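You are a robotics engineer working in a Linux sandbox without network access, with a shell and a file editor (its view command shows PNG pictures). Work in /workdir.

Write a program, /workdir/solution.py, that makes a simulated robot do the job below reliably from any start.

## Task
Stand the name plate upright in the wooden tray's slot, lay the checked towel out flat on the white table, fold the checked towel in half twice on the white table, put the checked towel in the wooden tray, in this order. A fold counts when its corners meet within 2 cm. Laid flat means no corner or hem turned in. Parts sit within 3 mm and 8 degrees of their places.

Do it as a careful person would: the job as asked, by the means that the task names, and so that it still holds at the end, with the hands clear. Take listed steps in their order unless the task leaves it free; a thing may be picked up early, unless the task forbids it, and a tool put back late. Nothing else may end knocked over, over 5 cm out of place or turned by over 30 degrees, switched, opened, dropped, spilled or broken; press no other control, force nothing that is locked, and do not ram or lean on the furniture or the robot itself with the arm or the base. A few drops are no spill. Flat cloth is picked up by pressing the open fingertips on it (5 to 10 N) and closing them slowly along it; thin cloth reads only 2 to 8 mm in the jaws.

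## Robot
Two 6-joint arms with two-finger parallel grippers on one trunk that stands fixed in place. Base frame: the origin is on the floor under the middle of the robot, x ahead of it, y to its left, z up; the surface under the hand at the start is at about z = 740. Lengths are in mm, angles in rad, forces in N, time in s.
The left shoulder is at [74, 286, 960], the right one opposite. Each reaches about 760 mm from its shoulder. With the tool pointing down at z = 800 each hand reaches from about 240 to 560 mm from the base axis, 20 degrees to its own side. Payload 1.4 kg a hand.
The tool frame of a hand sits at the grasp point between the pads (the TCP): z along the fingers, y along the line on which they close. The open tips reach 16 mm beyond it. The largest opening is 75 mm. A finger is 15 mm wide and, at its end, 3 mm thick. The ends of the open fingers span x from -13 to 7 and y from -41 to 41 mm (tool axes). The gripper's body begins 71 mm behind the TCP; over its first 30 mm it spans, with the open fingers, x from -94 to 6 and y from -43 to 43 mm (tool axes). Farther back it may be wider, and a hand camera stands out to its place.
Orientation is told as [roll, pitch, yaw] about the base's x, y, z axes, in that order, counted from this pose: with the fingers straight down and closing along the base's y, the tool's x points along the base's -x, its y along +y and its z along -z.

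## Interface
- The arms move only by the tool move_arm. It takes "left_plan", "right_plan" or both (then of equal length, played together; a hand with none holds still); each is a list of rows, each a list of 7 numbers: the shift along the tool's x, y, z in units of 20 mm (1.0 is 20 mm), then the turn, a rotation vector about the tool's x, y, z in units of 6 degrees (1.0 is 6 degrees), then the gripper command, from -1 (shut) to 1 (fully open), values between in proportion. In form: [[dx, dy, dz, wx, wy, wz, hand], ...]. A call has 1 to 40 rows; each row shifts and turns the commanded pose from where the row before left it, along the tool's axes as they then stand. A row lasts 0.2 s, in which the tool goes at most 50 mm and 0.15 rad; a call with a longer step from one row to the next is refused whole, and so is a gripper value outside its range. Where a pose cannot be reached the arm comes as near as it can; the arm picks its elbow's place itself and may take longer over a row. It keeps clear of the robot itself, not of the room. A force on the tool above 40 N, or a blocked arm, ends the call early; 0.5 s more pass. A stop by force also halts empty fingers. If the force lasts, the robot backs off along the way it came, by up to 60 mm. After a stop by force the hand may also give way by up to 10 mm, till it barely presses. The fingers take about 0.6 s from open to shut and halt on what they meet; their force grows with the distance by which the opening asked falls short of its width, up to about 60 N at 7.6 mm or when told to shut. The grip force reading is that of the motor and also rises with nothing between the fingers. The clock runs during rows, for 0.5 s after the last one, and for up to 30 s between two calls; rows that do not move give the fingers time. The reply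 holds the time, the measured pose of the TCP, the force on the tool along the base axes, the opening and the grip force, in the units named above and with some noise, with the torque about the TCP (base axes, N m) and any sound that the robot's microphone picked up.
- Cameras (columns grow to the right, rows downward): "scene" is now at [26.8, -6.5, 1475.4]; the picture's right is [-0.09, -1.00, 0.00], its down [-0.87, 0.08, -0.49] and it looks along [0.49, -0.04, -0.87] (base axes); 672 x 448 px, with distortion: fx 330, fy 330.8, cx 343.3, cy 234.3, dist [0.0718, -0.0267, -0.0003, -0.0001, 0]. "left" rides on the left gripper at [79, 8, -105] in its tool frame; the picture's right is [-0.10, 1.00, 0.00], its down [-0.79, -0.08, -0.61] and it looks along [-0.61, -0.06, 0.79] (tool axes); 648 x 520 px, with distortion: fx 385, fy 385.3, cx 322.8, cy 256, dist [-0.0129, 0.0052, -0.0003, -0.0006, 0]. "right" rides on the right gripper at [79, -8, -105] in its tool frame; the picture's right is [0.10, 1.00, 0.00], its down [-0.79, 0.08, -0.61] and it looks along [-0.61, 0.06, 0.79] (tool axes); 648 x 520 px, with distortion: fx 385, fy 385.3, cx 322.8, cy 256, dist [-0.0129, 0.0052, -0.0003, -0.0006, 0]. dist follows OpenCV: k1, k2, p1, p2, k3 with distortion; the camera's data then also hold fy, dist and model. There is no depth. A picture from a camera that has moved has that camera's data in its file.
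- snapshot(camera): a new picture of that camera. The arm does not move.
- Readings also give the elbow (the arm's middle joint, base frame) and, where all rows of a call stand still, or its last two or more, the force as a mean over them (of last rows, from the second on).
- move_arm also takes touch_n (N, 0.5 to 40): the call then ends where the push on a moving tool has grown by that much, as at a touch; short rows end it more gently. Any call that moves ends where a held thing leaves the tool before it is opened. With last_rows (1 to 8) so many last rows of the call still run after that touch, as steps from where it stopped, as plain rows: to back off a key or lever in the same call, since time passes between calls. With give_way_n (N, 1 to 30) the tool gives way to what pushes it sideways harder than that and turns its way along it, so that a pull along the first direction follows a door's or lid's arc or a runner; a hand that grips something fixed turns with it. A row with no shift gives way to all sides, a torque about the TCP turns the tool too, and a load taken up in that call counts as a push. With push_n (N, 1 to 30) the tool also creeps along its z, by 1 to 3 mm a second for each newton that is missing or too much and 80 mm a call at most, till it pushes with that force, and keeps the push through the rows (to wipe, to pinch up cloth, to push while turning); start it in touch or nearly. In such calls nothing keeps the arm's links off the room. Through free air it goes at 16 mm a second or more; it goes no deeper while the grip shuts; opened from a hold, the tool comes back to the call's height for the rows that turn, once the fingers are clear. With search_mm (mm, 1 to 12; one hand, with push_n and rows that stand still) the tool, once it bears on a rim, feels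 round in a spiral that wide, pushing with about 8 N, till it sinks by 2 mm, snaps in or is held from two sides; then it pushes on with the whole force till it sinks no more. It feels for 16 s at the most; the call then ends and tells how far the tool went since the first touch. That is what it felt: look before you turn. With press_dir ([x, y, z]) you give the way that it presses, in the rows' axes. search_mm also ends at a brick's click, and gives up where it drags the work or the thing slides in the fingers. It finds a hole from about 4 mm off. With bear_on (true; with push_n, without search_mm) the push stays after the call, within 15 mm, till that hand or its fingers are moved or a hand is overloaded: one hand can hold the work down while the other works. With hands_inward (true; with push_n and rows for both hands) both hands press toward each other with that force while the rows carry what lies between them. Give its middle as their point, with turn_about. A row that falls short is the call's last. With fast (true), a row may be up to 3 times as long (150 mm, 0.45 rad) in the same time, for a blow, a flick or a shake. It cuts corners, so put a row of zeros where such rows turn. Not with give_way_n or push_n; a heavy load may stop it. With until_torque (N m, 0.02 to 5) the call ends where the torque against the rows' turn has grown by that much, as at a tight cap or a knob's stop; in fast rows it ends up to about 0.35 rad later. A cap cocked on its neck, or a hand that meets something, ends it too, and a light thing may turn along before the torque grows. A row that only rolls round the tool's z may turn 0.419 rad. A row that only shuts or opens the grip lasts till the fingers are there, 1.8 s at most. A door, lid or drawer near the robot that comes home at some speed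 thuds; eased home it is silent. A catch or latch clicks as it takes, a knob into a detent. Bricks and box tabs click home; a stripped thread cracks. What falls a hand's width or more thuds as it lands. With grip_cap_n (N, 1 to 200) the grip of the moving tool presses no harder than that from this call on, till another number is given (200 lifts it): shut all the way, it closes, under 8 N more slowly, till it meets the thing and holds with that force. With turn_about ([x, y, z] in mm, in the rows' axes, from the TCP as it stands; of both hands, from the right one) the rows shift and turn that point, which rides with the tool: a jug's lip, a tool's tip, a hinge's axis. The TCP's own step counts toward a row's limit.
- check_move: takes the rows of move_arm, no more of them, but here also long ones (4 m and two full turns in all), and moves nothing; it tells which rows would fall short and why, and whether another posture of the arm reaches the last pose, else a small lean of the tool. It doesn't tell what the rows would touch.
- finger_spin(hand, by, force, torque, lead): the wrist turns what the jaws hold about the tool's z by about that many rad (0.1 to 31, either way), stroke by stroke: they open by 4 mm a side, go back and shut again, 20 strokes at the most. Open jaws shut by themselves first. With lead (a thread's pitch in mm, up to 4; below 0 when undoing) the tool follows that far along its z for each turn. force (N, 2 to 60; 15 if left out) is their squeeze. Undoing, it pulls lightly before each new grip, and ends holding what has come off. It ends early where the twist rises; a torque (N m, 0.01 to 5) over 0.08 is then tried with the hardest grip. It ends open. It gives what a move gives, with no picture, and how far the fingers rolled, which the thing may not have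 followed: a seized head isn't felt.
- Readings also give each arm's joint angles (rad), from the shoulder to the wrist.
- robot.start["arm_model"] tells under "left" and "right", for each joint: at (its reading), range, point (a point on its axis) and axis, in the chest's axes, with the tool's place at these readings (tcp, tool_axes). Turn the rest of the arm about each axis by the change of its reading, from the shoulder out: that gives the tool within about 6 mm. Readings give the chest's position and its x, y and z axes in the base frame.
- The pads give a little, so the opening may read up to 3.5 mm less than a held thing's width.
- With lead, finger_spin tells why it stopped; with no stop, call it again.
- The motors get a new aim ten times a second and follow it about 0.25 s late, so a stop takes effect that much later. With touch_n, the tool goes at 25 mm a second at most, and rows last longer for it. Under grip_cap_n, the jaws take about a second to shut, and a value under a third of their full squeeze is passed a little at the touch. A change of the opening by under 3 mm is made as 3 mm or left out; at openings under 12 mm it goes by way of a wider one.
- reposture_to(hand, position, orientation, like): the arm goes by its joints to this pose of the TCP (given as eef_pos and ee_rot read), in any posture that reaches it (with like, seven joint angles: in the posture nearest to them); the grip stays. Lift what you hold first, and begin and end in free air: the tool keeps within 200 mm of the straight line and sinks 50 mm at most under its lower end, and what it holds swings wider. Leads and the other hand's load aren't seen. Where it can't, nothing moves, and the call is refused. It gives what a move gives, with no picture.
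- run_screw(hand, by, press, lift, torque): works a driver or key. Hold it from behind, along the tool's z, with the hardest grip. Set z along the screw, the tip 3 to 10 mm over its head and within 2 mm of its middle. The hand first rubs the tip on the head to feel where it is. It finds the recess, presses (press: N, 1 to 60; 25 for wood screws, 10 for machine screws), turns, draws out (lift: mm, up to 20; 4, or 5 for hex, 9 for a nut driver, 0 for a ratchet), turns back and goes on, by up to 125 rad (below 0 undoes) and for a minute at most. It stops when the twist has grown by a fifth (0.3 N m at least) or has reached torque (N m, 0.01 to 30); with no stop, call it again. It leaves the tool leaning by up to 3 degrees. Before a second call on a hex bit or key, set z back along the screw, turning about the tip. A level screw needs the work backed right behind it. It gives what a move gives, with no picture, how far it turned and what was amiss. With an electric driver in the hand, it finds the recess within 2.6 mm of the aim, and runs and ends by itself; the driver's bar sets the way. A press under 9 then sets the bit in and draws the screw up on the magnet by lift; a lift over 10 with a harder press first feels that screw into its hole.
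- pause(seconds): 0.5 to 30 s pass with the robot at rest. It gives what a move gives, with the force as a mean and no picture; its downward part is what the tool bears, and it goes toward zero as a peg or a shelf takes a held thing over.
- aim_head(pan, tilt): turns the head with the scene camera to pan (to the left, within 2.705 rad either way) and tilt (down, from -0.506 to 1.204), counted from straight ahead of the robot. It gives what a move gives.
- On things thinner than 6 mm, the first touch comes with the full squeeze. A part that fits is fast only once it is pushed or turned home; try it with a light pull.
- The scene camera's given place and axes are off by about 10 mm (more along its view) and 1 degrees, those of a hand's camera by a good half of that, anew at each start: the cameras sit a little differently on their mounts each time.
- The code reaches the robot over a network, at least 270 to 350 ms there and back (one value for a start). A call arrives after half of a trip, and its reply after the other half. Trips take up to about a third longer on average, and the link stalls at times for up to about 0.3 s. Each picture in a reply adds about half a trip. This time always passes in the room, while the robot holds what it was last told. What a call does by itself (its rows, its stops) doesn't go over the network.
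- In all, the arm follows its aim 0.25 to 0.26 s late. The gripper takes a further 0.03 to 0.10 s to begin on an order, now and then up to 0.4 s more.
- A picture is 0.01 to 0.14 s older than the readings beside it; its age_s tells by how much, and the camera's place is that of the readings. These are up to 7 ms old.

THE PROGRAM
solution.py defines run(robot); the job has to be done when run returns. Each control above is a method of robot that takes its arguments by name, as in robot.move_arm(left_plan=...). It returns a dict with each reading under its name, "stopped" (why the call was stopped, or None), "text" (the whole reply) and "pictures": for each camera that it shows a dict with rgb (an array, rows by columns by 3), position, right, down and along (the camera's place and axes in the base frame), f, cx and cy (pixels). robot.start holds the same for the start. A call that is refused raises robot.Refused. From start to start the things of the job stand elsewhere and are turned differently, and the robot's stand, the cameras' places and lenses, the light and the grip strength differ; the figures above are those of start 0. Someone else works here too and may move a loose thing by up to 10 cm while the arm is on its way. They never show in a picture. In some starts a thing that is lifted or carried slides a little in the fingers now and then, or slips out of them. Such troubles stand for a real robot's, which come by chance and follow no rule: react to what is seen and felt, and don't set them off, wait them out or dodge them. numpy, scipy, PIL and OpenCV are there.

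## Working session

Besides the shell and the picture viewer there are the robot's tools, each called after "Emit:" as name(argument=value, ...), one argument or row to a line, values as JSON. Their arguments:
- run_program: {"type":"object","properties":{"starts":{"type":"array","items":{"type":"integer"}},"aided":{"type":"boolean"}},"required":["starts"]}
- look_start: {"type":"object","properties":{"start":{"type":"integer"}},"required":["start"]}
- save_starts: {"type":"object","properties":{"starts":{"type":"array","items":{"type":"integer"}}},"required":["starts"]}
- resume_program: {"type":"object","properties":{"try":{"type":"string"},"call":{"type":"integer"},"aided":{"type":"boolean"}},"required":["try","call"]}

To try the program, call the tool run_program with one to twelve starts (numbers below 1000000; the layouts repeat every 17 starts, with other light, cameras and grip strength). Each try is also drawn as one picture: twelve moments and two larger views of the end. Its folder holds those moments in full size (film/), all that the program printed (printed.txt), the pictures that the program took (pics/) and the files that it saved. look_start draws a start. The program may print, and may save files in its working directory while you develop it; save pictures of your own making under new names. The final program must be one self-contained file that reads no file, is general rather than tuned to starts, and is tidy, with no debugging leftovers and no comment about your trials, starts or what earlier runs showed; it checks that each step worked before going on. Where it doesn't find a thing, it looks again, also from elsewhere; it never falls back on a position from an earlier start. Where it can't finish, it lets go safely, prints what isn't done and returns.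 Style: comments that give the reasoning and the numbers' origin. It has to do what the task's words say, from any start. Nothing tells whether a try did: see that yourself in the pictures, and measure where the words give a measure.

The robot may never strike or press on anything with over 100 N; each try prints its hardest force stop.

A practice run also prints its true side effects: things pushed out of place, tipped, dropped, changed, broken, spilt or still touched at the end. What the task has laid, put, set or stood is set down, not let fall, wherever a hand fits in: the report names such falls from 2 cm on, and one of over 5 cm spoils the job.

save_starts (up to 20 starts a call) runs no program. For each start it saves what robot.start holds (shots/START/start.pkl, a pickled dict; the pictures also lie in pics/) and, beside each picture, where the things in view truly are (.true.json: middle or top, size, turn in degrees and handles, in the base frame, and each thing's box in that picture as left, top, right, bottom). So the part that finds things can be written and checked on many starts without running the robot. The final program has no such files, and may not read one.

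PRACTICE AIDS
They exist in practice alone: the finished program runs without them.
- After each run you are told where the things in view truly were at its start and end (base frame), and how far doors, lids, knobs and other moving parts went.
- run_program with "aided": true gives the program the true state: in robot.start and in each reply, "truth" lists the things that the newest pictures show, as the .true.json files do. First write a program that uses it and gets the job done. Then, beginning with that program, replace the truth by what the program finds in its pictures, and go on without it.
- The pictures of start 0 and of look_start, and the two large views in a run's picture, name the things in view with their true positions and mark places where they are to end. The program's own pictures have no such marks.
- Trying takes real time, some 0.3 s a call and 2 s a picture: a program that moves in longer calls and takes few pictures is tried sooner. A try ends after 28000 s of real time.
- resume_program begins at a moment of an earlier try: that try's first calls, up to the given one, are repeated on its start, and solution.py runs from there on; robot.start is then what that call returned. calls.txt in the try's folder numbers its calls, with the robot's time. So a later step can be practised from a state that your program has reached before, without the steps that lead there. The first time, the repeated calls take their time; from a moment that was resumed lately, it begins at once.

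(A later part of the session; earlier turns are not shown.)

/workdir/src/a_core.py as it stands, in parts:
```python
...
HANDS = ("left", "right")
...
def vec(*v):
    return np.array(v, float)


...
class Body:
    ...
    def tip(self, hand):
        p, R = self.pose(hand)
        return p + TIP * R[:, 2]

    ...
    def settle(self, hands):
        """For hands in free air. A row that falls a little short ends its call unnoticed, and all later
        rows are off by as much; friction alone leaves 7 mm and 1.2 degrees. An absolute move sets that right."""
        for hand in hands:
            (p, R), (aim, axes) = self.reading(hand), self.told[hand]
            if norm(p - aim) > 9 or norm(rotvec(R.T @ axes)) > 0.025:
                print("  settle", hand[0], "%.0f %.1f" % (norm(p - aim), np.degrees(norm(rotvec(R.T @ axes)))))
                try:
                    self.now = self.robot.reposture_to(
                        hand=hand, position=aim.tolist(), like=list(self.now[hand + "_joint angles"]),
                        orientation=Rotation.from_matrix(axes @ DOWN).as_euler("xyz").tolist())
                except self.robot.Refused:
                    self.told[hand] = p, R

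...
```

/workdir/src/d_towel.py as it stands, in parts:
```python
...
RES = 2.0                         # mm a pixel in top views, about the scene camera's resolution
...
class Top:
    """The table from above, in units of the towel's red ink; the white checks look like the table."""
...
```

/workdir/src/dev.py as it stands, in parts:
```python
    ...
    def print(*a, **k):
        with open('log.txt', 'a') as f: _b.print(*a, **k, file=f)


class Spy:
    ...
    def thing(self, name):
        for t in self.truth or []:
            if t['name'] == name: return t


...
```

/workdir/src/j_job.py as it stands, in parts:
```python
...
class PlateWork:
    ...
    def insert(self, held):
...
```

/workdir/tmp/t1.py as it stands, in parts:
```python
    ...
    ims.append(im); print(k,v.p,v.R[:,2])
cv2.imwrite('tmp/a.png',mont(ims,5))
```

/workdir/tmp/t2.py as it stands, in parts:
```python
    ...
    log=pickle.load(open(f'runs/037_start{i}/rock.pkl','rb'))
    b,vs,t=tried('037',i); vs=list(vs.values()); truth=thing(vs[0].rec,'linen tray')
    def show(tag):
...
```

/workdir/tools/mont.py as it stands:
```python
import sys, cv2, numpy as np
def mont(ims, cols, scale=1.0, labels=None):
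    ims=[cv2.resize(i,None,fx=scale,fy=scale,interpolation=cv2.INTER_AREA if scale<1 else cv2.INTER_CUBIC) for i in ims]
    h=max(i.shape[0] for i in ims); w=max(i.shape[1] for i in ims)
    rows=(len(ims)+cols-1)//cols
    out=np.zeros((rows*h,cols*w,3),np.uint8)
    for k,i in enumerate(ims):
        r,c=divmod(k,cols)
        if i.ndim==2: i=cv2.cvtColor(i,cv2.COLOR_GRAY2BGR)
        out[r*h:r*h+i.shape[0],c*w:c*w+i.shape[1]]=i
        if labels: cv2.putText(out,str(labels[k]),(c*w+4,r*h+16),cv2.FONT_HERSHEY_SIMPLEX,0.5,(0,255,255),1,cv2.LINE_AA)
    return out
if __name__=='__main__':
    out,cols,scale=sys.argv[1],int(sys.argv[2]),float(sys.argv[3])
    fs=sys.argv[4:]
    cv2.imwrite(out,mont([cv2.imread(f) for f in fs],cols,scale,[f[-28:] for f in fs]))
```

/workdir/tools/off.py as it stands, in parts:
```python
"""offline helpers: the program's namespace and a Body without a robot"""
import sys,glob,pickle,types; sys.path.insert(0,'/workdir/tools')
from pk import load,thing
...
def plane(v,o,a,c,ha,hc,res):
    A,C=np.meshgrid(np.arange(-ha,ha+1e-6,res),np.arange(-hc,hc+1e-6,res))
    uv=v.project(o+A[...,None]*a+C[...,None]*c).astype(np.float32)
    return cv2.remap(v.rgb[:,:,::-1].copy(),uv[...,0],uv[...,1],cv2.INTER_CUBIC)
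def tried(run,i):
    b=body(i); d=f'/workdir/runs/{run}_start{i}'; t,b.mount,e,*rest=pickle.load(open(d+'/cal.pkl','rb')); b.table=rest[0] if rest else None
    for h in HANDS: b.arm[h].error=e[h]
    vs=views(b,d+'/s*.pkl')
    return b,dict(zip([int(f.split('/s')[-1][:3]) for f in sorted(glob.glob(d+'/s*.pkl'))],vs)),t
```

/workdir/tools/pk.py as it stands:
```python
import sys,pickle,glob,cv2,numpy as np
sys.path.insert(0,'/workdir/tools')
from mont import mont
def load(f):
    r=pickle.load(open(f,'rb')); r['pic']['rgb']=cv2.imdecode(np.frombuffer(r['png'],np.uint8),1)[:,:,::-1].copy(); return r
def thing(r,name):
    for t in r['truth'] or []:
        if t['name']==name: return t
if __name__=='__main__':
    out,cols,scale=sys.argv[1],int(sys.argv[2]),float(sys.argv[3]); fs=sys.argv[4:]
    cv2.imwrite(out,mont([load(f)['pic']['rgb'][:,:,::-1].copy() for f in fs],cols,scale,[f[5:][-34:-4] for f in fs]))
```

```bash
cd /workdir; for s in 38 45 42 41; do echo == $s; awk '/packet1/{c++} c>=1' runs/150_start$s/log.txt | grep -v "level\|offset\|miss \[\|stowed? true [-0-9]*,[0-9]\{3\}" | sed 's/ z \[[^]]*\]//; s/FOLD//; s/  */ /g' | cut -c1-170; done
```

```text
== 38
#183 t367 [448. 101.] 91.0 [436. 167.] packet1 true -212,67,0 -213,74,2 224,84,3 221,80,0 27 gaps [7, 5, 434, 438, 437, 435]
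#189 t386 [435. 209.] 103.0 [436. 167.] packet1 true -210,68,0 -210,74,2 225,84,3 222,80,0 26 gaps [6, 6, 432, 436, 435, 432]
#199 t416 [435. 209.] 103.0 [437. 165.] packet1 true -209,69,0 -211,72,2 224,85,3 221,80,0 22 gaps [3, 6, 431, 436, 434, 433]
 end [-2.4 -1.8] [ 8. -6. 5.6]
#210 edge 8.5 [ 8.3 -5.5 -0.5] [ 11.1 -18.3 19.7]
#213 t448 [405. -24.] 103.0 [ 85. -43. 82. 660.] under true 31,-29,52 27,-27,59 442,6,3 439,2,0 75 gaps [8, 6, 412, 419, 415, 416]
#218 t456 [405. -24.] 103.0 [ 82. -41. 425. 655.] lying true 6,-13,23 8,-8,28 442,6,3 439,2,0 28 gaps [7, 6, 433, 434, 436, 431]
#220 t458 [405. -24.] 103.0 [ 44. -39. 425. 660.] slid true 6,-10,15 8,-5,19 442,6,3 439,2,0 22 gaps [6, 6, 433, 434, 436, 431]
#222 t462 [405. -24.] 103.0 [ 31. -25. 425. 30.] faces true 7,-9,24 10,-6,29 442,6,3 439,2,0 29 gaps [6, 6, 432, 432, 435, 430]
 hold [25.6 29.4] [ 36.4 132.7]
#231 edge 2.5 [ 20.9 -11.9 -0.4] [ 2. -0.1 1. ]
 w [2.2, 3.0] fell short
Lost second_fold:2244 turn_over:2291 carry_end:2285 
#233 STOPPED stopped in row 15 (left hand): the arm was blocked (forearm on the other arm); the commanded pose is [array([-0., 1., -1.]), array([1., 2., 1.])]
#236 STOPPED stopped in row 4 (left hand): the arm was blocked (hand on the other arm); the commanded pose is now [array([ 0., 0., -1.]), array([1., 2., 1.])]
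#238 t493 [393. 162.] 78.0 [296. 187.] packet1 true -128,12,26 -101,1,28 152,97,3 150,94,0 47 gaps [28, 5, 291, 273, 294, 270]
Not done: lay the towel out flat, fold it once, fold it again, put it in the tray (Trouble('the towel is not folded twice')).
== 45
#194 t388 [453. 103.] 89.0 [429. 163.] packet1 true -218,71,0 -215,82,0 218,87,3 215,84,0 19 gaps [11, 5, 435, 434, 438, 431]
#200 t407 [433. 207.] 102.0 [433. 163.] packet1 true -218,70,0 -214,80,0 221,86,3 219,84,0 20 gaps [11, 4, 438, 436, 440, 433]
#210 t437 [433. 206.] 102.0 [434. 164.] packet1 true -216,71,0 -212,80,0 222,85,3 219,82,0 15 gaps [10, 4, 436, 435, 439, 432]
 end [-5. -2.8] [ 8.5 -3.6 4.8]
#221 edge 5.7 [ 6.5 -5.7 0.1] [ 9.2 -18.5 20.4]
#224 t470 [401. -31.] 102.0 [ 86. -45. 57. 662.] under true 39,-23,55 35,-19,65 441,6,3 438,3,0 76 gaps [11, 5, 403, 411, 406, 409]
#229 t477 [401. -31.] 102.0 [ 77. -45. 419. 662.] lying true 5,-16,24 9,-8,30 441,6,3 438,3,0 30 gaps [11, 5, 433, 432, 436, 429]
#231 t480 [401. -31.] 102.0 [ 41. -43. 419. 664.] slid true 6,-11,17 9,-4,22 441,6,3 438,3,0 22 gaps [9, 5, 433, 432, 435, 429]
#233 t484 [401. -31.] 102.0 [ 31. -31. 419. 24.] faces true 9,-12,29 14,-7,33 441,6,3 438,3,0 33 gaps [7, 5, 429, 428, 432, 425]
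 hold [25.7 32.1] [ 32.5 139.4]
#244 edge 4.6 [ 21.6 -13.6 0.6] [ 6.2 -23.9 -1.6]
 w [4.3, 2.4] fell short
Lost second_fold:2244 turn_over:2291 carry_end:2285 
#246 STOPPED stopped in row 12 (left hand): the held thing left the tool; the commanded pose is now the measured [array([ 1., 0., -1.]), array([-0., -0., -0.])]
#251 t524 [374. 167.] 53.0 [303. 221.] packet1 true -55,-88,1 -31,-78,0 152,115,3 151,114,0 38 gaps [25, 3, 289, 267, 291, 265]
Not done: lay the towel out flat, fold it once, fold it again, put it in the tray (Trouble('the towel is not folded twice')).
== 42
#181 t383 [449. 67.] 89.0 [436. 164.] packet1 true -226,82,0 -223,87,1 211,82,3 206,79,0 12 gaps [5, 6, 433, 435, 438, 430]
#187 t401 [434. 192.] 102.0 [434. 165.] packet1 true -228,82,0 -225,86,1 208,83,3 202,80,0 13 gaps [5, 7, 431, 434, 437, 428]
#196 t428 [435. 189.] 103.0 [435. 165.] packet1 true -228,81,0 -224,86,1 210,82,4 204,79,0 9 gaps [5, 7, 432, 435, 438, 429]
 end [-3.4 1.2] [ 2.2 8.3 -4.1]
#205 edge 4.8 [10.3 -4.2 0.7] [ 14.1 -17.8 22. ]
#207 STOPPED stopped in row 20 (right hand): the force on the tool passed its limit at 40 N (the readings are fro [array([ 0., 0., -0.]), array([ 0., -0., -1.])]
#209 t463 [405. -51.] 103.0 [ 80. -57. 45. 654.] under true 27,-27,53 28,-20,62 422,1,3 420,0,0 79 gaps [12, 4, 397, 399, 400, 396]
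#214 t470 [405. -51.] 103.0 [ 78. -55. 420. 657.] lying true -4,-21,13 -3,-23,19 422,1,3 420,0,0 34 gaps [6, 4, 425, 427, 428, 425]
#216 t473 [405. -51.] 103.0 [ 28. -53. 420. 654.] slid true -12,-9,13 -10,-6,15 422,1,3 420,0,0 17 gaps [4, 4, 432, 433, 435, 430]
#218 t476 [405. -51.] 103.0 [ 26. -40. 420. 27.] faces true -10,-11,18 -8,-6,24 422,1,3 420,0,0 24 gaps [7, 4, 431, 431, 433, 429]
 hold [26.8 29.4] [ 30.6 138.5]
#225 edge 0.0 [1.1 0.5 1.8] [ 9.7 -25. 26.3]
Lost second_fold:2239 take_end:2272 take_edge:2090 
#230 t501 [439. 182.] 103.0 [421. 170.] packet1 true -231,63,0 -231,67,1 200,85,3 197,81,0 32 gaps [4, 5, 429, 431, 432, 428]
 settle l 12 1.2
 end [0.6 7.7] [ 1.4 11.9 -4. ]
#240 edge 4.2 [ 8.5 -5. 1.3] [ 14.6 -20.3 23.2]
#243 t533 [417. -53.] 103.0 [ 80. -55. 42. 657.] under true 26,-60,57 25,-47,64 424,9,3 422,7,0 75 gaps [15, 4, 405, 407, 408, 405]
#248 t542 [417. -53.] 103.0 [ 77. -60. 414. 657.] lying true -8,-24,10 -5,-27,15 424,9,3 422,7,0 30 gaps [6, 4, 431, 432, 434, 429]
#250 t544 [417. -53.] 103.0 [ 30. -56. 414. 657.] slid true -11,-10,14 -8,-9,15 424,9,3 422,7,0 20 gaps [3, 4, 434, 434, 436, 431]
#252 t548 [417. -53.] 103.0 [ 24. -46. 414. 27.] faces true -7,-12,22 -4,-10,26 424,9,3 422,7,0 26 gaps [5, 4, 430, 430, 433, 428]
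 hold [25.8 32.5] [ 33.8 135.8]
#262 edge 0.0 [2.4 0.8 1.7] [ 21.2 -20.1 25.1]
Lost second_fold:2239 take_end:2272 take_edge:2090 
 settle l 10 0.8
Not done: fold it again, put it in the tray (Trouble('the towel is not folded twice')).
== 41
#203 t421 [445. 107.] 90.0 [436. 166.] packet1 true -219,80,0 -207,72,1 215,81,6 210,78,0 14 gaps [14, 8, 430, 423, 435, 418]
#209 t440 [434. 212.] 102.0 [436. 167.] packet1 true -220,80,0 -207,72,1 217,82,6 212,79,0 15 gaps [14, 8, 432, 425, 437, 420]
#219 t469 [435. 210.] 102.0 [436. 167.] packet1 true -219,80,0 -207,72,1 216,80,5 212,77,0 13 gaps [14, 7, 432, 424, 436, 419]
 end [-0.8 -3.5] [ 8.2 -2.1 -1.1]
#230 edge 4.3 [ 8.1 -7. -0.4] [ 10.9 -19.8 20.3]
#233 t501 [410. -31.] 102.0 [ 86. -46. 43. 659.] under true 35,-14,50 41,-18,56 439,7,5 436,4,0 76 gaps [9, 6, 404, 402, 406, 400]
#238 t508 [410. -31.] 102.0 [ 86. -45. 421. 662.] lying true 7,-2,26 22,-14,17 439,7,5 436,4,0 26 gaps [21, 6, 429, 417, 432, 414]
#240 t511 [410. -31.] 102.0 [ 37. -43. 421. 662.] slid true 4,0,17 21,-13,12 439,7,5 436,4,0 17 gaps [22, 6, 432, 418, 435, 415]
#242 t514 [410. -31.] 102.0 [ 32. -30. 421. 25.] faces true 6,0,22 23,-11,14 439,7,5 436,4,0 23 gaps [21, 6, 431, 416, 433, 414]
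 hold [26.9 30.1] [ 35.7 135.8]
#253 edge 2.9 [ 0.4 -7. 1.2] [ 7.3 -26.9 23.7]
 w [2.5, 2.5] False
 w [2.5, 2.5] False
 lower [123. 75.5] [130. 70.]
 w [2.5, 2.5] False
#258 t546 [350. 196.] 99.0 [-30. -32. 25. 25.] before true -9,-7,33 -29,-15,23 -32,7,6 -36,4,0 34 gaps [23, 7, 43, 28, 38, 30]
 MISS [-8.3 -6. ] 94.27262460087702
 w [2.5, 2.5] False
#261 t549 [343. 204.] 99.0 [-20. -32. 25. 25.] low true 0,-6,28 -20,-15,20 -33,7,6 -37,3,0 30 gaps [23, 7, 47, 29, 42, 32]
#266 t557 [343. 204.] 99.0 [-20. -32. 0. 25.] flap true 0,-6,28 -20,-15,20 -33,7,6 -37,3,0 28 gaps [23, 7, 48, 29, 42, 32]
#268 t562 [343. 204.] 99.0 [-19. -32. 0. 25.] stroked true 0,-6,28 -20,-15,20 -33,7,5 -37,3,0 28 gaps [23, 7, 48, 30, 43, 32]
#271 t567 [343. 204.] 99.0 [-41. 11. 0. 155.] off true 0,5,0 -18,-6,4 -34,8,3 -37,4,0 21 gaps [21, 5, 36, 21, 34, 21]
 settle r 26 0.2
#274 t574 [436. 101.] 101.0 [235. 165.] packet2 true 116,77,0 98,66,4 83,81,3 80,78,0 21 gaps [21, 5, 36, 21, 34, 21]
#280 t592 [414. 64.] -14.0 [234. 165.] packet2 true 114,76,0 95,64,4 80,79,2 77,74,0 19 gaps [22, 6, 36, 21, 33, 20]
 settle l 6 1.5
#287 t608 [428. 70.] 2.0 [236. 163.] packet2 true 114,76,0 95,64,4 81,79,2 78,75,0 19 gaps [22, 5, 36, 20, 33, 20]
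#291 t616 [428. 70.] 2.0 [ 5. 35.] side true 114,76,0 95,64,4 81,79,2 78,75,0 19 gaps [22, 5, 36, 20, 33, 20]
 felt 0.1414124085434194
#304 edge 8.3 [ 0.5 -4. -2. ] [ 7.5 -12.1 12.9]
#307 t650 [428. 70.] 2.0 [ 33. -26. 76. 749.] under2 true 87,81,0 74,65,3 58,79,2 56,74,0 106 gaps [20, 5, 32, 21, 29, 20]
#313 t664 [428. 70.] 2.0 [ 28. -45. 320. 29.] faces2 true 90,84,0 77,69,4 60,83,2 58,78,0 40 gaps [19, 5, 32, 22, 30, 21]
#315 t668 [ 561. -245.] -5.0 [ 14. 193. 320. 29.] rim true 63,313,1 50,296,4 32,309,1 30,304,0 86 gaps [21, 5, 33, 22, 31, 21]
#320 t681 [ 561. -245.] -5.0 [8496. 0.] stowed? true 88,73,12 77,59,11 62,71,8 58,69,6 38 gaps [17, 4, 30, 19, 26, 22]
Done: the name plate stands in the slot, and the towel lies in the tray, folded twice.
```

```bash
cd /workdir && for s in 36; do echo == $s; awk '/packet1/{c++} c>=1' runs/150_start$s/log.txt | grep -v "level\|offset\|miss \[\|stowed? true [-0-9]*,[0-9]\{3\}" | sed 's/ z \[[^]]*\]//; s/FOLD//; s/  */ /g' | cut -c1-170; done; for s in 34 37 56 43 47 50; do echo == $s; awk '/packet1/{c++} c>=1' runs/150_start$s/log.txt | grep "  end\|edge\|hold\|lower\|MISS\|packet2\|felt\|faces\|STOP\|Lost\| off " | sed 's/ z \[[^]]*\]//; s/FOLD//; s/  */ /g' | cut -c1-170; done
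```

```text
== 36
#178 t382 [452. 62.] 91.0 [436. 163.] packet1 true -215,79,0 -216,85,2 218,88,2 211,85,0 14 gaps [6, 8, 427, 435, 434, 428]
#184 t402 [435. 213.] 103.0 [434. 163.] packet1 true -217,78,0 -218,85,2 218,88,3 212,85,0 14 gaps [6, 7, 430, 436, 436, 430]
#194 t432 [435. 212.] 103.0 [434. 164.] packet1 true -217,79,0 -218,84,2 218,88,3 211,84,0 10 gaps [5, 8, 429, 436, 436, 429]
 end [-4.6 -3.2] [ 8. 3.1 -0.2]
#205 edge 3.8 [ 6.6 -3.9 -0.5] [ 9.6 -16.7 20.1]
#208 t465 [407. -28.] 103.0 [ 89. -48. 35. 655.] under true 33,-48,58 26,-40,57 440,8,3 434,5,0 77 gaps [10, 7, 408, 420, 414, 415]
#213 t472 [407. -28.] 103.0 [ 86. -48. 423. 658.] lying true 8,-27,3 12,-28,14 440,8,3 434,5,0 39 gaps [11, 7, 427, 429, 433, 423]
#215 t475 [407. -28.] 103.0 [ 38. -48. 423. 658.] slid true 5,-20,10 4,-14,14 440,8,3 434,5,0 26 gaps [7, 7, 430, 436, 436, 430]
#217 t478 [407. -28.] 103.0 [ 32. -35. 423. 24.] faces true 6,-19,18 8,-8,28 440,8,3 434,5,0 28 gaps [14, 7, 429, 432, 435, 427]
 hold [27.2 30.1] [ 37.9 141.3]
#228 edge 2.4 [ 0.2 -4.7 0.6] [ 5. -31.6 22.9]
 w [2.4, 2.4] False
 w [2.4, 2.4] False
 lower [93.1 70.4] [90. 70.]
 w [2.4, 2.4] False
#233 t511 [353. 162.] 101.0 [-30. -35. 24. 24.] before true -5,-26,22 -13,-10,30 6,3,2 0,1,0 37 gaps [19, 6, 35, 37, 38, 35]
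 MISS [-2.9 19.3] 90.22408792123345
 w [2.4, 2.4] False
#236 t513 [371. 169.] 101.0 [-18. -33. 24. 24.] low true 7,-21,23 0,-6,31 14,13,2 7,12,0 36 gaps [18, 7, 40, 38, 41, 37]
#241 t522 [371. 169.] 101.0 [-18. -34. 0. 24.] flap true 7,-22,23 0,-6,31 14,13,2 7,12,0 31 gaps [18, 7, 41, 38, 42, 37]
#243 t527 [371. 169.] 101.0 [-18. -34. 0. 24.] stroked true 7,-22,23 0,-6,30 15,14,2 9,11,0 30 gaps [18, 6, 41, 38, 43, 36]
#246 t532 [371. 169.] 101.0 [-53. 9. 0. 147.] off true 11,-10,9 5,5,7 13,19,3 6,16,0 23 gaps [17, 7, 29, 16, 30, 13]
 settle l 6 1.8
#249 t539 [451. 88.] 93.0 [221. 180.] packet2 true 98,65,9 90,80,7 96,95,3 90,91,0 23 gaps [17, 7, 29, 16, 30, 13]
#256 t558 [411. 76.] 12.0 [239. 188.] packet2 true 89,51,9 79,83,6 83,99,3 77,95,0 31 gaps [34, 7, 47, 16, 49, 13]
Not done: lay the towel out flat, fold it once, fold it again, put it in the tray (Trouble('the towel is not folded twice')).
== 34
 end [-5.1 -0.9] [ 4.5 9.1 -1.6]
#206 edge 6.1 [ 7.3 -5. -0.5] [ 10.3 -17.7 19.5]
#218 t462 [403. -28.] 103.0 [ 29. -41. 415. 29.] faces true 5,-22,20 10,-14,26 439,5,3 434,2,0 26 gaps [11, 6, 430, 430, 435, 425]
 hold [28. 30.3] [ 37.6 140.6]
#227 edge 2.0 [ 4.3 -5.1 0.7] [ 14.4 -22.2 22.9]
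 lower [92.7 70. ] [90. 70.]
 MISS [ -3. -12.5] 93.39330241534651
#245 t511 [332. 158.] 102.0 [-56. 2. 0. 148.] off true 4,-13,9 -2,-3,3 6,-7,4 1,-9,0 19 gaps [14, 6, 10, 9, 8, 7]
#247 t516 [442. 74.] 102.0 [207. 162.] packet2 true 110,75,9 103,85,3 112,82,4 107,80,0 19 gaps [14, 6, 10, 9, 8, 7]
#255 t537 [406. 86.] 30.0 [210. 165.] packet2 true 101,83,7 95,94,3 104,90,3 98,88,0 18 gaps [13, 7, 9, 10, 9, 7]
#261 t552 [407. 70.] -1.0 [212. 163.] packet2 true 97,82,7 91,92,3 100,88,3 95,86,0 17 gaps [12, 6, 8, 9, 7, 7]
 felt -0.042593153460370736
#279 edge 2.9 [ 2.1 -3.9 -1.4] [ 6.8 -13.4 12.7]
#288 t610 [407. 70.] -1.0 [ 24. -42. 267. 29.] faces2 true 49,105,5 47,108,3 56,107,3 53,103,0 40 gaps [4, 5, 6, 9, 7, 8]
== 37
 end [-1.1 -1.7] [10.1 2. -0.6]
#200 edge 4.4 [ 6.4 -4.9 -0.9] [ 9.3 -17.7 19.5]
#212 t466 [406. -27.] 103.0 [ 35. -33. 416. 26.] faces true 6,-15,20 8,-11,23 440,2,3 435,0,0 23 gaps [5, 7, 429, 432, 435, 427]
 hold [27.8 29.5] [ 37.1 137.5]
#223 edge 4.0 [ 1.6 -7.9 -0.7] [ 5. -30.5 21.4]
 lower [94.7 72.8] [90. 70.]
 MISS [ -1.9 -10.7] 93.91284393072705
#241 t520 [339. 159.] 102.0 [-49. 11. 0. 154.] off true 6,-4,10 0,1,9 14,7,4 9,2,0 16 gaps [9, 7, 12, 16, 15, 13]
#244 t527 [439. 92.] 108.0 [217. 166.] packet2 true 99,69,10 93,76,9 108,80,4 103,77,0 16 gaps [9, 7, 12, 16, 15, 13]
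#251 t547 [401. 81.] 35.0 [223. 160.] packet2 true 100,74,9 95,81,9 109,85,4 103,81,0 16 gaps [9, 7, 12, 15, 14, 12]
#257 t563 [404. 64.] -0.0 [226. 160.] packet2 true 99,75,9 94,82,9 108,85,4 102,83,0 16 gaps [8, 7, 12, 15, 14, 12]
 felt 0.4816713299772344
#274 edge 2.9 [ 4.3 -6.1 -0.6] [ 8.5 -15.5 13.5]
#283 t622 [404. 64.] -0.0 [ 24. -41. 273. 35.] faces2 true 91,78,9 89,82,9 102,86,4 97,83,0 41 gaps [4, 7, 11, 14, 14, 12]
== 56
 end [-5. -0.3] [ 1.8 8.1 -2.7]
#216 edge 4.2 [ 6. -3.2 -0.3] [ 8.6 -16.1 19.5]
#228 t507 [398. -24.] 102.0 [ 26. -39. 418. 28.] faces true 0,-13,20 1,-9,24 434,4,3 428,0,0 24 gaps [6, 7, 430, 433, 436, 427]
 hold [27.1 28.8] [ 40.6 142.1]
#236 edge 4.0 [ 1.4 -6.7 0.9] [ 6.1 -24. 24.5]
 lower [91.8 69.9] [90. 70.]
 MISS [-7.8 -3.4] 98.10356308607294
#254 t557 [334. 169.] 101.0 [-58. 6. 0. 150.] off true -2,-8,7 -9,0,4 4,2,3 -1,0,0 26 gaps [10, 7, 10, 14, 13, 9]
#256 t562 [433. 85.] 102.0 [214. 162.] packet2 true 99,71,7 93,78,4 107,81,3 101,79,0 26 gaps [10, 7, 10, 14, 13, 9]
#263 t582 [415. 64.] -3.0 [223. 165.] packet2 true 87,72,7 84,80,4 97,85,3 92,82,0 24 gaps [9, 6, 13, 13, 17, 9]
 felt -0.9356026908447577
#280 edge 2.8 [ 0.6 -3.1 -1. ] [ 6. -14.3 13.2]
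#289 t639 [415. 64.] -3.0 [ 26. -48. 265. 30.] faces2 true 79,75,7 75,81,4 87,87,3 82,82,0 45 gaps [7, 7, 10, 13, 14, 8]
== 43
 end [-0.8 -3.5] [ 5.2 1.3 -2.2]
#204 edge 3.1 [ 8.5 -4.8 -0.2] [ 11.4 -17.6 19.9]
#216 t461 [405. -26.] 103.0 [ 31. -34. 422. 27.] faces true -5,-19,17 0,-6,27 426,12,3 422,10,0 27 gaps [17, 5, 429, 428, 433, 424]
 hold [28.6 30.4] [ 24.8 143.7]
#227 edge 2.4 [-0.2 -6.3 0.8] [ 9.7 -28.8 23.4]
 lower [52.4 69.2] [50. 70.]
 MISS [ 3.4 -11.4] 95.26553400725645
#245 t514 [343. 138.] 104.0 [-55. 11. 0. 146.] off true 18,-14,8 9,0,5 13,3,3 9,1,0 20 gaps [17, 5, 20, 5, 19, 5]
#247 t519 [447. 66.] 105.0 [213. 160.] packet2 true 113,67,8 105,83,5 109,86,3 105,84,0 20 gaps [17, 5, 20, 5, 19, 5]
#254 t539 [406. 62.] 19.0 [213. 161.] packet2 true 104,73,8 98,86,5 101,89,3 98,87,0 20 gaps [13, 4, 16, 4, 16, 5]
#261 t556 [408. 56.] -1.0 [213. 163.] packet2 true 101,73,8 96,85,5 99,89,3 95,87,0 19 gaps [13, 5, 17, 5, 16, 5]
 felt -0.6642523535874263
#276 edge 2.7 [ 0.7 -5.2 -1. ] [ 0.1 -18.4 13. ]
#285 t610 [408. 56.] -1.0 [ 24. -42. 269. 34.] faces2 true 76,82,8 78,89,5 81,93,4 77,91,0 40 gaps [7, 6, 12, 5, 12, 5]
== 47
 end [-7. -1.2] [-0.9 3.4 2.9]
#211 edge 4.2 [ 4.9 -4.3 -0.5] [ 8.1 -17. 20.1]
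#223 t460 [404. -17.] 104.0 [ 21. -36. 418. 29.] faces true -3,-19,20 1,-13,26 432,0,4 428,-3,0 26 gaps [10, 6, 432, 431, 436, 427]
 hold [25.2 30.2] [ 38.7 142.2]
#230 edge 5.5 [ 3.2 -0.8 2.3] [ 13.6 -17.8 25.6]
 lower [91.2 68.6] [90. 70.]
 MISS [-5. -1.8] 96.91885678810861
#248 t505 [355. 177.] 102.0 [-60. 8. 0. 147.] off true -2,-11,8 -9,-1,4 -2,-2,4 -7,-5,0 22 gaps [12, 6, 11, 7, 10, 5]
#250 t511 [459. 80.] 102.0 [215. 160.] packet2 true 113,69,8 106,79,4 113,79,4 108,76,0 22 gaps [12, 6, 11, 7, 10, 5]
#256 t529 [428. 75.] 13.0 [212. 163.] packet2 true 105,80,9 100,88,4 106,88,4 102,85,0 22 gaps [11, 6, 10, 6, 9, 5]
#262 t544 [412. 64.] -1.0 [210. 165.] packet2 true 103,80,10 99,87,4 105,87,4 101,84,0 22 gaps [10, 6, 10, 6, 9, 5]
 felt 0.30094533172341453
#279 edge 2.3 [ 0.2 -4. 1.5] [ 6.4 -14.9 15.5]
#288 t600 [412. 64.] -1.0 [ 25. -43. 258. 36.] faces2 true 80,87,8 81,91,4 88,91,3 83,88,0 37 gaps [5, 6, 8, 7, 10, 5]
== 50
 end [ 0.1 -3.6] [11. -1.7 1.9]
#200 edge 4.2 [ 7. -1. -0.9] [ 10. -13.8 19.3]
#212 t460 [405. -16.] 103.0 [ 38. -28. 416. 29.] faces true -1,-28,18 0,-20,24 435,2,3 429,0,0 24 gaps [10, 7, 433, 435, 438, 430]
 hold [30.2 27.5] [ 33.6 143.4]
#220 edge 4.2 [ 1.2 -3.1 0.4] [ 11.5 -20.1 23.7]
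 lower [51.6 69.4] [50. 70.]
 MISS [ 3.8 -9.1] 95.91829508040065
#238 t508 [336. 154.] 104.0 [-50. 22. 0. 154.] off true 14,-18,8 10,-10,5 13,-7,3 6,-8,0 18 gaps [9, 7, 14, 4, 11, 6]
#240 t514 [436. 70.] 101.0 [210. 159.] packet2 true 117,65,8 112,72,5 115,76,3 108,74,0 18 gaps [9, 7, 14, 4, 11, 6]
#247 t534 [409. 65.] 20.0 [216. 157.] packet2 true 115,82,7 109,88,5 112,93,3 106,91,0 18 gaps [8, 7, 13, 5, 11, 6]
#253 t549 [408. 60.] -1.0 [216. 158.] packet2 true 110,84,7 106,91,5 108,94,3 102,93,0 18 gaps [8, 6, 13, 4, 10, 6]
 felt 2.0586197454037345
#268 edge 2.6 [ 3.5 -6.1 0.8] [ 2.8 -13.9 14.5]
#277 t604 [408. 60.] -1.0 [ 18. -30. 269. 38.] faces2 true 80,88,7 83,91,5 86,98,3 80,95,0 50 gaps [4, 7, 9, 7, 12, 7]
```

```bash
cd /workdir && grep -v "level\|offset\|miss \[" runs/150_start44/log.txt | cut -c1-150; for s in 34 36 37 38 56 41 42 43 45 47 50; do echo $s $(grep -m1 PLATE runs/150_start$s/log.txt) $(grep " open " runs/150_start$s/log.txt | tail -1 | cut -c1-100); done
```

```text
hover 0.86 [-0.8  5.2  0. ]
slot (array([0.7, 0.3, 2.2]), np.float64(0.1)) plate (array([-0.2,  0.4, -0.1]), array([-1. ,  0. ,  0.1]))
off [0.3 0.2 3.3]
depth 8.1
in 26.0
seated 0.88 [0.8 0.2 3.5]
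#55 t95 PLATE
#79 t150 open 0.3(0,29,0,0) [4, 3, 3] 0.27 1.71 0.47 1.73 faults 206 slack 14
  corner
#85 l 527,424 y-27 w2.4 c3 d22
#88 t181 open 0.32(5,4,3,155) [11, 5, 3] 0.55 1.73 0.47 0.65 faults 159 slack 7
#95 r 396,-64 y6 w3.1 c1 d45
  span 401 lag 15
#101 t215 open 0.47(8,24,6,21) [38, 10, 3] 0.91 0.47 1.69 0.17 faults 112 slack 23
  swap right (True, np.float64(412.1692908397985)) {'left'}
#112 r 391,-34 y58 w2.0 c0 d17
  span 427 lag 18
#117 t256 open 0.77(23,0,6,19) [66] 0.14 0.16 1.73 1.88 faults 60 slack 9
#122 t269 open 0.85(12,0,6,2) [73] 0.08 0.24 1.41 1.68 faults 36 slack 32
  hem 0 [0. 0.]
#134 l 363,319 y-93 w2.0 c2 d14
#134 r 350,-79 y87 w3.4 c1 d9
  span 424 lag 7
#144 t316 open 0.99(1,3,1,1) [88] 0.13 0.28 0.20 0.13 faults 0 slack 1
   nick 1 0.25 0.18
   nick 1 0.29 0.25
  turn over 0 -1
#164 l 474,301 y-92 w2.4 c3 d95
#164 r 462,-105 y87 w2.7 c0 d80
  span 424 lag 9
  settle r 25 3.6
#174 t383 open 0.55(42,7,0,3) [9] 2.00 1.39 0.47 0.05 faults 48 slack 17
#175 t383 open 0.55(42,7,0,3) [23] 0.08 0.47 0.69 0.47 faults 69 slack -7
  corner
#182 l 399,22 y-71 w2.4 c2 d16
#184 t409 open 0.23(0,20,166,0) [16, 3, 3] 1.99 1.32 1.41 0.32 faults 202 slack -1
#190 r 416,42 y-14 w3.1 c1 d43
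  span 348 lag 20
#197 t441 open 0.33(0,5,31,0) [24, 3, 3] 1.89 0.47 0.47 0.68 faults 132 slack 22
  swap right (True, np.float64(0.0)) {'left'}
#206 r 389,-82 y93 w2.4 c0 d22
  span 489 lag 19
#213 t476 open 0.44(23,1,31,0) [31, 7, 5] 1.66 0.47 0.66 0.74 faults 152 slack 6
#218 t489 open 0.5(0,0,0,0) [31, 11, 5] 0.44 1.73 1.41 1.32 faults 162 slack -6
OutOfReach open_up:1817 
  fetch [-120.1  -37.3]
#223 t505 open 0.53(0,0,0,0) [33, 15, 5] 0.28 2.00 1.67 1.41 faults 166 slack 8
  corner
#229 l 484,325 y-53 w2.4 c2 d15
#232 t529 open 0.2(2,19,151,17) [7, 7, 4] 0.66 0.69 0.47 1.71 faults 204 slack 41
Not done: lay the towel out flat, fold it once, fold it again, put it in the tray (Trouble('time')).
34 #53 t89 PLATE #150 t316 open 0.99(0,0,1,2) [88] 0.17 0.23 0.24 0.21 faults 0 slack 2
36 #55 t94 PLATE #149 t326 open 1.0(0,0,2,4) [88] 0.21 0.17 0.12 0.12 faults 0 slack 4
37 #51 t90 PLATE #143 t314 open 0.99(0,0,2,3) [88] 0.09 0.12 0.12 0.13 faults 0 slack 3
38 #55 t91 PLATE #154 t317 open 1.0(0,0,1,0) [88] 0.13 0.19 0.19 0.16 faults 0 slack 2
56 #62 t115 PLATE #160 t354 open 1.0(0,0,1,6) [88] 0.07 0.08 0.18 0.14 faults 0 slack 2
41 #51 t85 PLATE #174 t365 open 1.0(0,0,2,5) [88] 0.28 0.15 0.15 0.12 faults 0 slack 0
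42 #53 t90 PLATE #151 t329 open 1.0(0,0,2,1) [88] 0.12 0.13 0.18 0.20 faults 0 slack 2
43 #51 t88 PLATE #148 t313 open 1.0(0,0,2,1) [88] 0.10 0.10 0.15 0.15 faults 0 slack 3
45 #73 t117 PLATE #165 t332 open 1.0(0,0,1,1) [88] 0.16 0.25 0.33 0.19 faults 0 slack 2
47 #55 t90 PLATE #154 t312 open 1.0(1,0,2,1) [88] 0.09 0.14 0.21 0.17 faults 0 slack 1
50 #53 t90 PLATE #147 t319 open 1.0(0,0,2,1) [88] 0.06 0.07 0.15 0.13 faults 0 slack 1
```

```bash
cd /workdir && for s in 38 45 42 47 34; do echo == $s; awk '/hold \[/{c=1} c&&n++<14' runs/150_start$s/log.txt | cut -c1-100 | grep -v FOLD | head -12; done; cat > tmp/q.py <<'EOF'
import sys; sys.path.insert(0,'/workdir/tools')
from off import *
ims=[]
for s,ns in ((38,(222,223)),(45,(233,234)),(42,(218,219)),(41,(256,))):
    b,vs,t=tried('150',s)
    for n in ns:
        v=vs[n]; b.now=v.rec['state']
        print(s,n,v.camera,[(b.tip(h).round(), np.degrees(b.now[h+'_ee_rot']).round(), np.round(b.now[h+'_joint angles'],2)) for h in HANDS])
        im=cv2.resize(v.rgb[:,:,::-1],(540,433)); cv2.putText(im,'%d %d'%(s,n),(5,20),0,0.7,(0,255,255),2); ims.append(im)
ims.append(np.zeros_like(im))
cv2.imwrite('tmp/a.png',np.vstack([np.hstack(ims[:4]),np.hstack(ims[4:8])]))
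EOF
python tmp/q.py; ls runs/150_start38/film runs/150_start42/film
```

```text
== 38
   hold [25.6 29.4] [ 36.4 132.7]
   miss [ 9.8  2.9 -0. ]
   miss [ 8.3  1.2 -0. ]
   level l 0.21
   level l -0.40
#231 edge 2.5 [ 20.9 -11.9  -0.4] [ 2.  -0.1  1. ]
   w [2.2, 3.0] fell short
Lost second_fold:2244 turn_over:2291 carry_end:2285 
#233 STOPPED stopped in row 15 (left hand): the arm was blocked (forearm on the other arm); the comm
#236 STOPPED stopped in row 4 (left hand): the arm was blocked (hand on the other arm); the commande
Not done: lay the towel out flat, fold it once, fold it again, put it in the tray (Trouble('the towe
== 45
   hold [25.7 32.1] [ 32.5 139.4]
   miss [10.  -2.4  0. ]
   miss [10.  -2.7  0. ]
   level l -0.41
   level l -0.35
   level l -0.29
   level l -0.33
   level l -0.31
#244 edge 4.6 [ 21.6 -13.6   0.6] [  6.2 -23.9  -1.6]
   w [4.3, 2.4] fell short
Lost second_fold:2244 turn_over:2291 carry_end:2285 
#246 STOPPED stopped in row 12 (left hand): the held thing left the tool; the commanded pose is now 
== 42
   hold [26.8 29.4] [ 30.6 138.5]
   miss [-6.4 -4.7  0. ]
   miss [-1.6 -0.2  0. ]
   level l -0.19
   level l -0.07
#225 edge 0.0 [1.1 0.5 1.8] [  9.7 -25.   26.3]
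Lost second_fold:2239 take_end:2272 take_edge:2090 
  settle l 12 1.2
   end [0.6 7.7] [ 1.4 11.9 -4. ]
   miss [ 0.7 -0.4  0. ]
   level l 0.03
#240 edge 4.2 [ 8.5 -5.   1.3] [ 14.6 -20.3  23.2]
== 47
   hold [25.2 30.2] [ 38.7 142.2]
   miss [1.4 1.9 0. ]
   level l -0.11
   level l 0.15
#230 edge 5.5 [ 3.2 -0.8  2.3] [ 13.6 -17.8  25.6]
   w [5.0, 2.7] False
   w [5.0, 2.7] False
   lower [91.2 68.6] [90. 70.]
   w [5.0, 2.7] False
   MISS [-5.  -1.8] 96.91885678810861
   w [5.0, 2.7] False
== 34
   hold [28.  30.3] [ 37.6 140.6]
   miss [ 0.8 -1.1  0. ]
   level l -0.17
   level l -0.09
   level l -0.14
   level l -0.12
   level l -0.08
#227 edge 2.0 [ 4.3 -5.1  0.7] [ 14.4 -22.2  22.9]
   w [2.0, 2.9] False
   w [2.0, 2.9] False
   lower [92.7 70. ] [90. 70.]
   w [2.0, 2.9] False
38 222 right [(array([548.,  24., 777.]), array([-12., -25.,  18.]), array([0.5, 1. , 0. , 1.2, 0.5, 1.7, 0.7])), (array([423.,  11., 751.]), array([ 58.,  -0., -68.]), array([ 0.8,  0.8,  0. ,  2.4, -1. ,  1.9,  1.8]))]
38 223 left [(array([548.,  24., 777.]), array([-12., -25.,  18.]), array([0.5, 1. , 0. , 1.2, 0.5, 1.7, 0.7])), (array([423.,  11., 751.]), array([ 58.,  -0., -68.]), array([ 0.8,  0.8,  0. ,  2.4, -1. ,  1.9,  1.8]))]
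45 233 right [(array([544.,  17., 776.]), array([-10., -26.,  15.]), array([0.5, 1. , 0. , 1.2, 0.6, 1.8, 0.7])), (array([424.,   5., 757.]), array([ 56.,   2., -70.]), array([ 0.7,  0.8,  0. ,  2.4, -1. ,  1.9,  1.8]))]
45 234 left [(array([544.,  17., 776.]), array([-10., -26.,  15.]), array([0.5, 1. , 0. , 1.2, 0.6, 1.8, 0.7])), (array([424.,   5., 757.]), array([ 56.,   2., -70.]), array([ 0.7,  0.8,  0. ,  2.4, -1. ,  1.9,  1.8]))]
42 218 right [(array([534.,  -4., 800.]), array([-16., -24.,  19.]), array([0.6, 0.9, 0. , 1.2, 0.6, 1.7, 0.8])), (array([438., -17., 744.]), array([ 54.,  -3., -69.]), array([ 0.7,  0.8,  0. ,  2.4, -1. ,  1.8,  1.7]))]
42 219 left [(array([534.,  -4., 800.]), array([-16., -24.,  19.]), array([0.6, 0.9, 0. , 1.2, 0.6, 1.7, 0.8])), (array([438., -17., 744.]), array([ 54.,  -3., -69.]), array([ 0.7,  0.8,  0. ,  2.4, -1. ,  1.8,  1.7]))]
41 256 scene [(array([548., -85., 948.]), array([-52.,  -1.,  16.]), array([0.4, 1. , 0. , 0.8, 0.6, 0.9, 0.9])), (array([452., -97., 965.]), array([ 48., -71., -53.]), array([ 0.8,  0. ,  0. ,  2.4, -0.6,  2.4,  0.5]))]
runs/150_start38/film:
00_0s.png
01_25s.png
02_52s.png
03_90s.png
04_119s.png
05_152s.png
06_185s.png
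07_246s.png
08_334s.png
09_416s.png
10_464s.png
11_494s.png

runs/150_start42/film:
00_0s.png
01_22s.png
02_59s.png
03_93s.png
04_119s.png
05_151s.png
06_209s.png
07_282s.png
08_383s.png
09_428s.png
10_501s.png
11_578s.png
```

View /workdir/tmp/a.png

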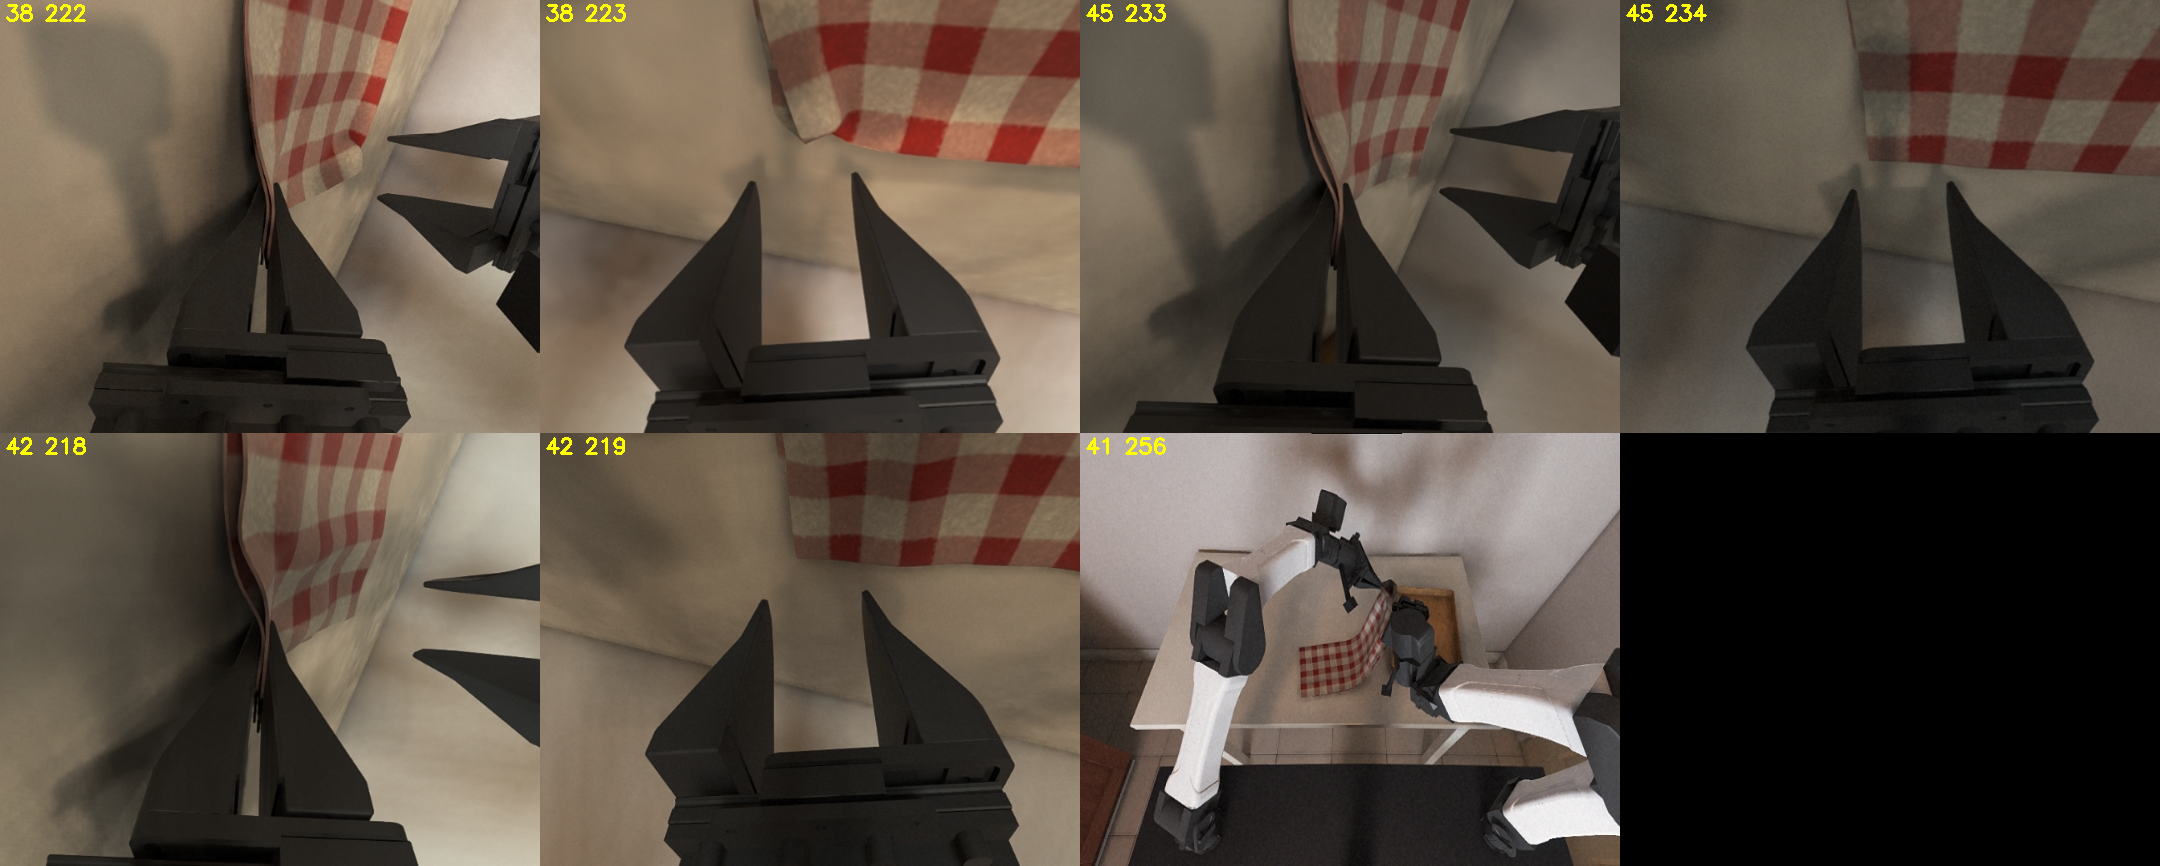

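```bash
cd /workdir && cat > tmp/q.py <<'EOF'
import sys; sys.path.insert(0,'/workdir/tools')
from off import *
ims=[]
def add(im,t):
    im=cv2.resize(im,(540,433)); cv2.putText(im,t,(5,20),0,0.7,(0,255,255),2); ims.append(im)
b,vs,t=tried('150',42); print(list(vs)[-14:])
for n in (230,): add(plane(vs[n],vec(470,20,742),vec(0,-1,0),vec(-1,0,0),150,120,0.5),'42 %d'%n)
n=[k for k in vs if k>230][0]; add(vs[n].rgb[:,:,::-1],'42 %d'%n)
add(vs[253].rgb[:,:,::-1],'42 253')
b,vs,t=tried('150',41); v=vs[256]; top=Top(v,b.table,t); print(b.table)
add(plane(v,vec(400,200,742),vec(0,-1,0),vec(-1,0,0),175,140,0.5),'41')
i0=((vec(260,25)-top.low)/RES).astype(int); sl=np.s_[max(i0[0],0):i0[0]+140,i0[1]:i0[1]+175]
add(np.dstack([np.clip(top.ink[sl]*120,0,255),top.cloth[sl]*100.,top.seen[sl]*60.]).astype(np.uint8)[::-1,::-1].copy(),'ink')
for s in (41,38,47):
    b,vs,t=tried('150',s); last=None
    for n,v in vs.items():
        th=thing(v.rec,'linen tray')
        if th and th.get('top')!=last: print(s,n,v.camera,th.get('top'),th.get('turn')); last=th.get('top')
b,vs,t=tried('150',44); add(vs[175].rgb[:,:,::-1],'44 175')
cv2.imwrite('tmp/a.png',np.vstack([np.hstack(ims[:3]),np.hstack(ims[3:6])]))
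EOF
python tmp/q.py
```

```text
[201, 209, 214, 216, 218, 219, 230, 233, 236, 243, 248, 250, 252, 253]
(array([ 280., -438.]), array([870., 632.]))
41 3 scene [570.0, -270.0, 746.0] None
41 224 right [562.0, -245.0, 746.0] None
38 3 scene [470.0, -270.0, 746.0] None
38 204 right [483.0, -266.0, 746.0] None
38 213 right [482.0, -266.0, 746.0] None
47 3 scene [470.0, -270.0, 746.0] None
47 206 right [482.0, -265.0, 746.0] None
47 214 right [481.0, -266.0, 746.0] None
```

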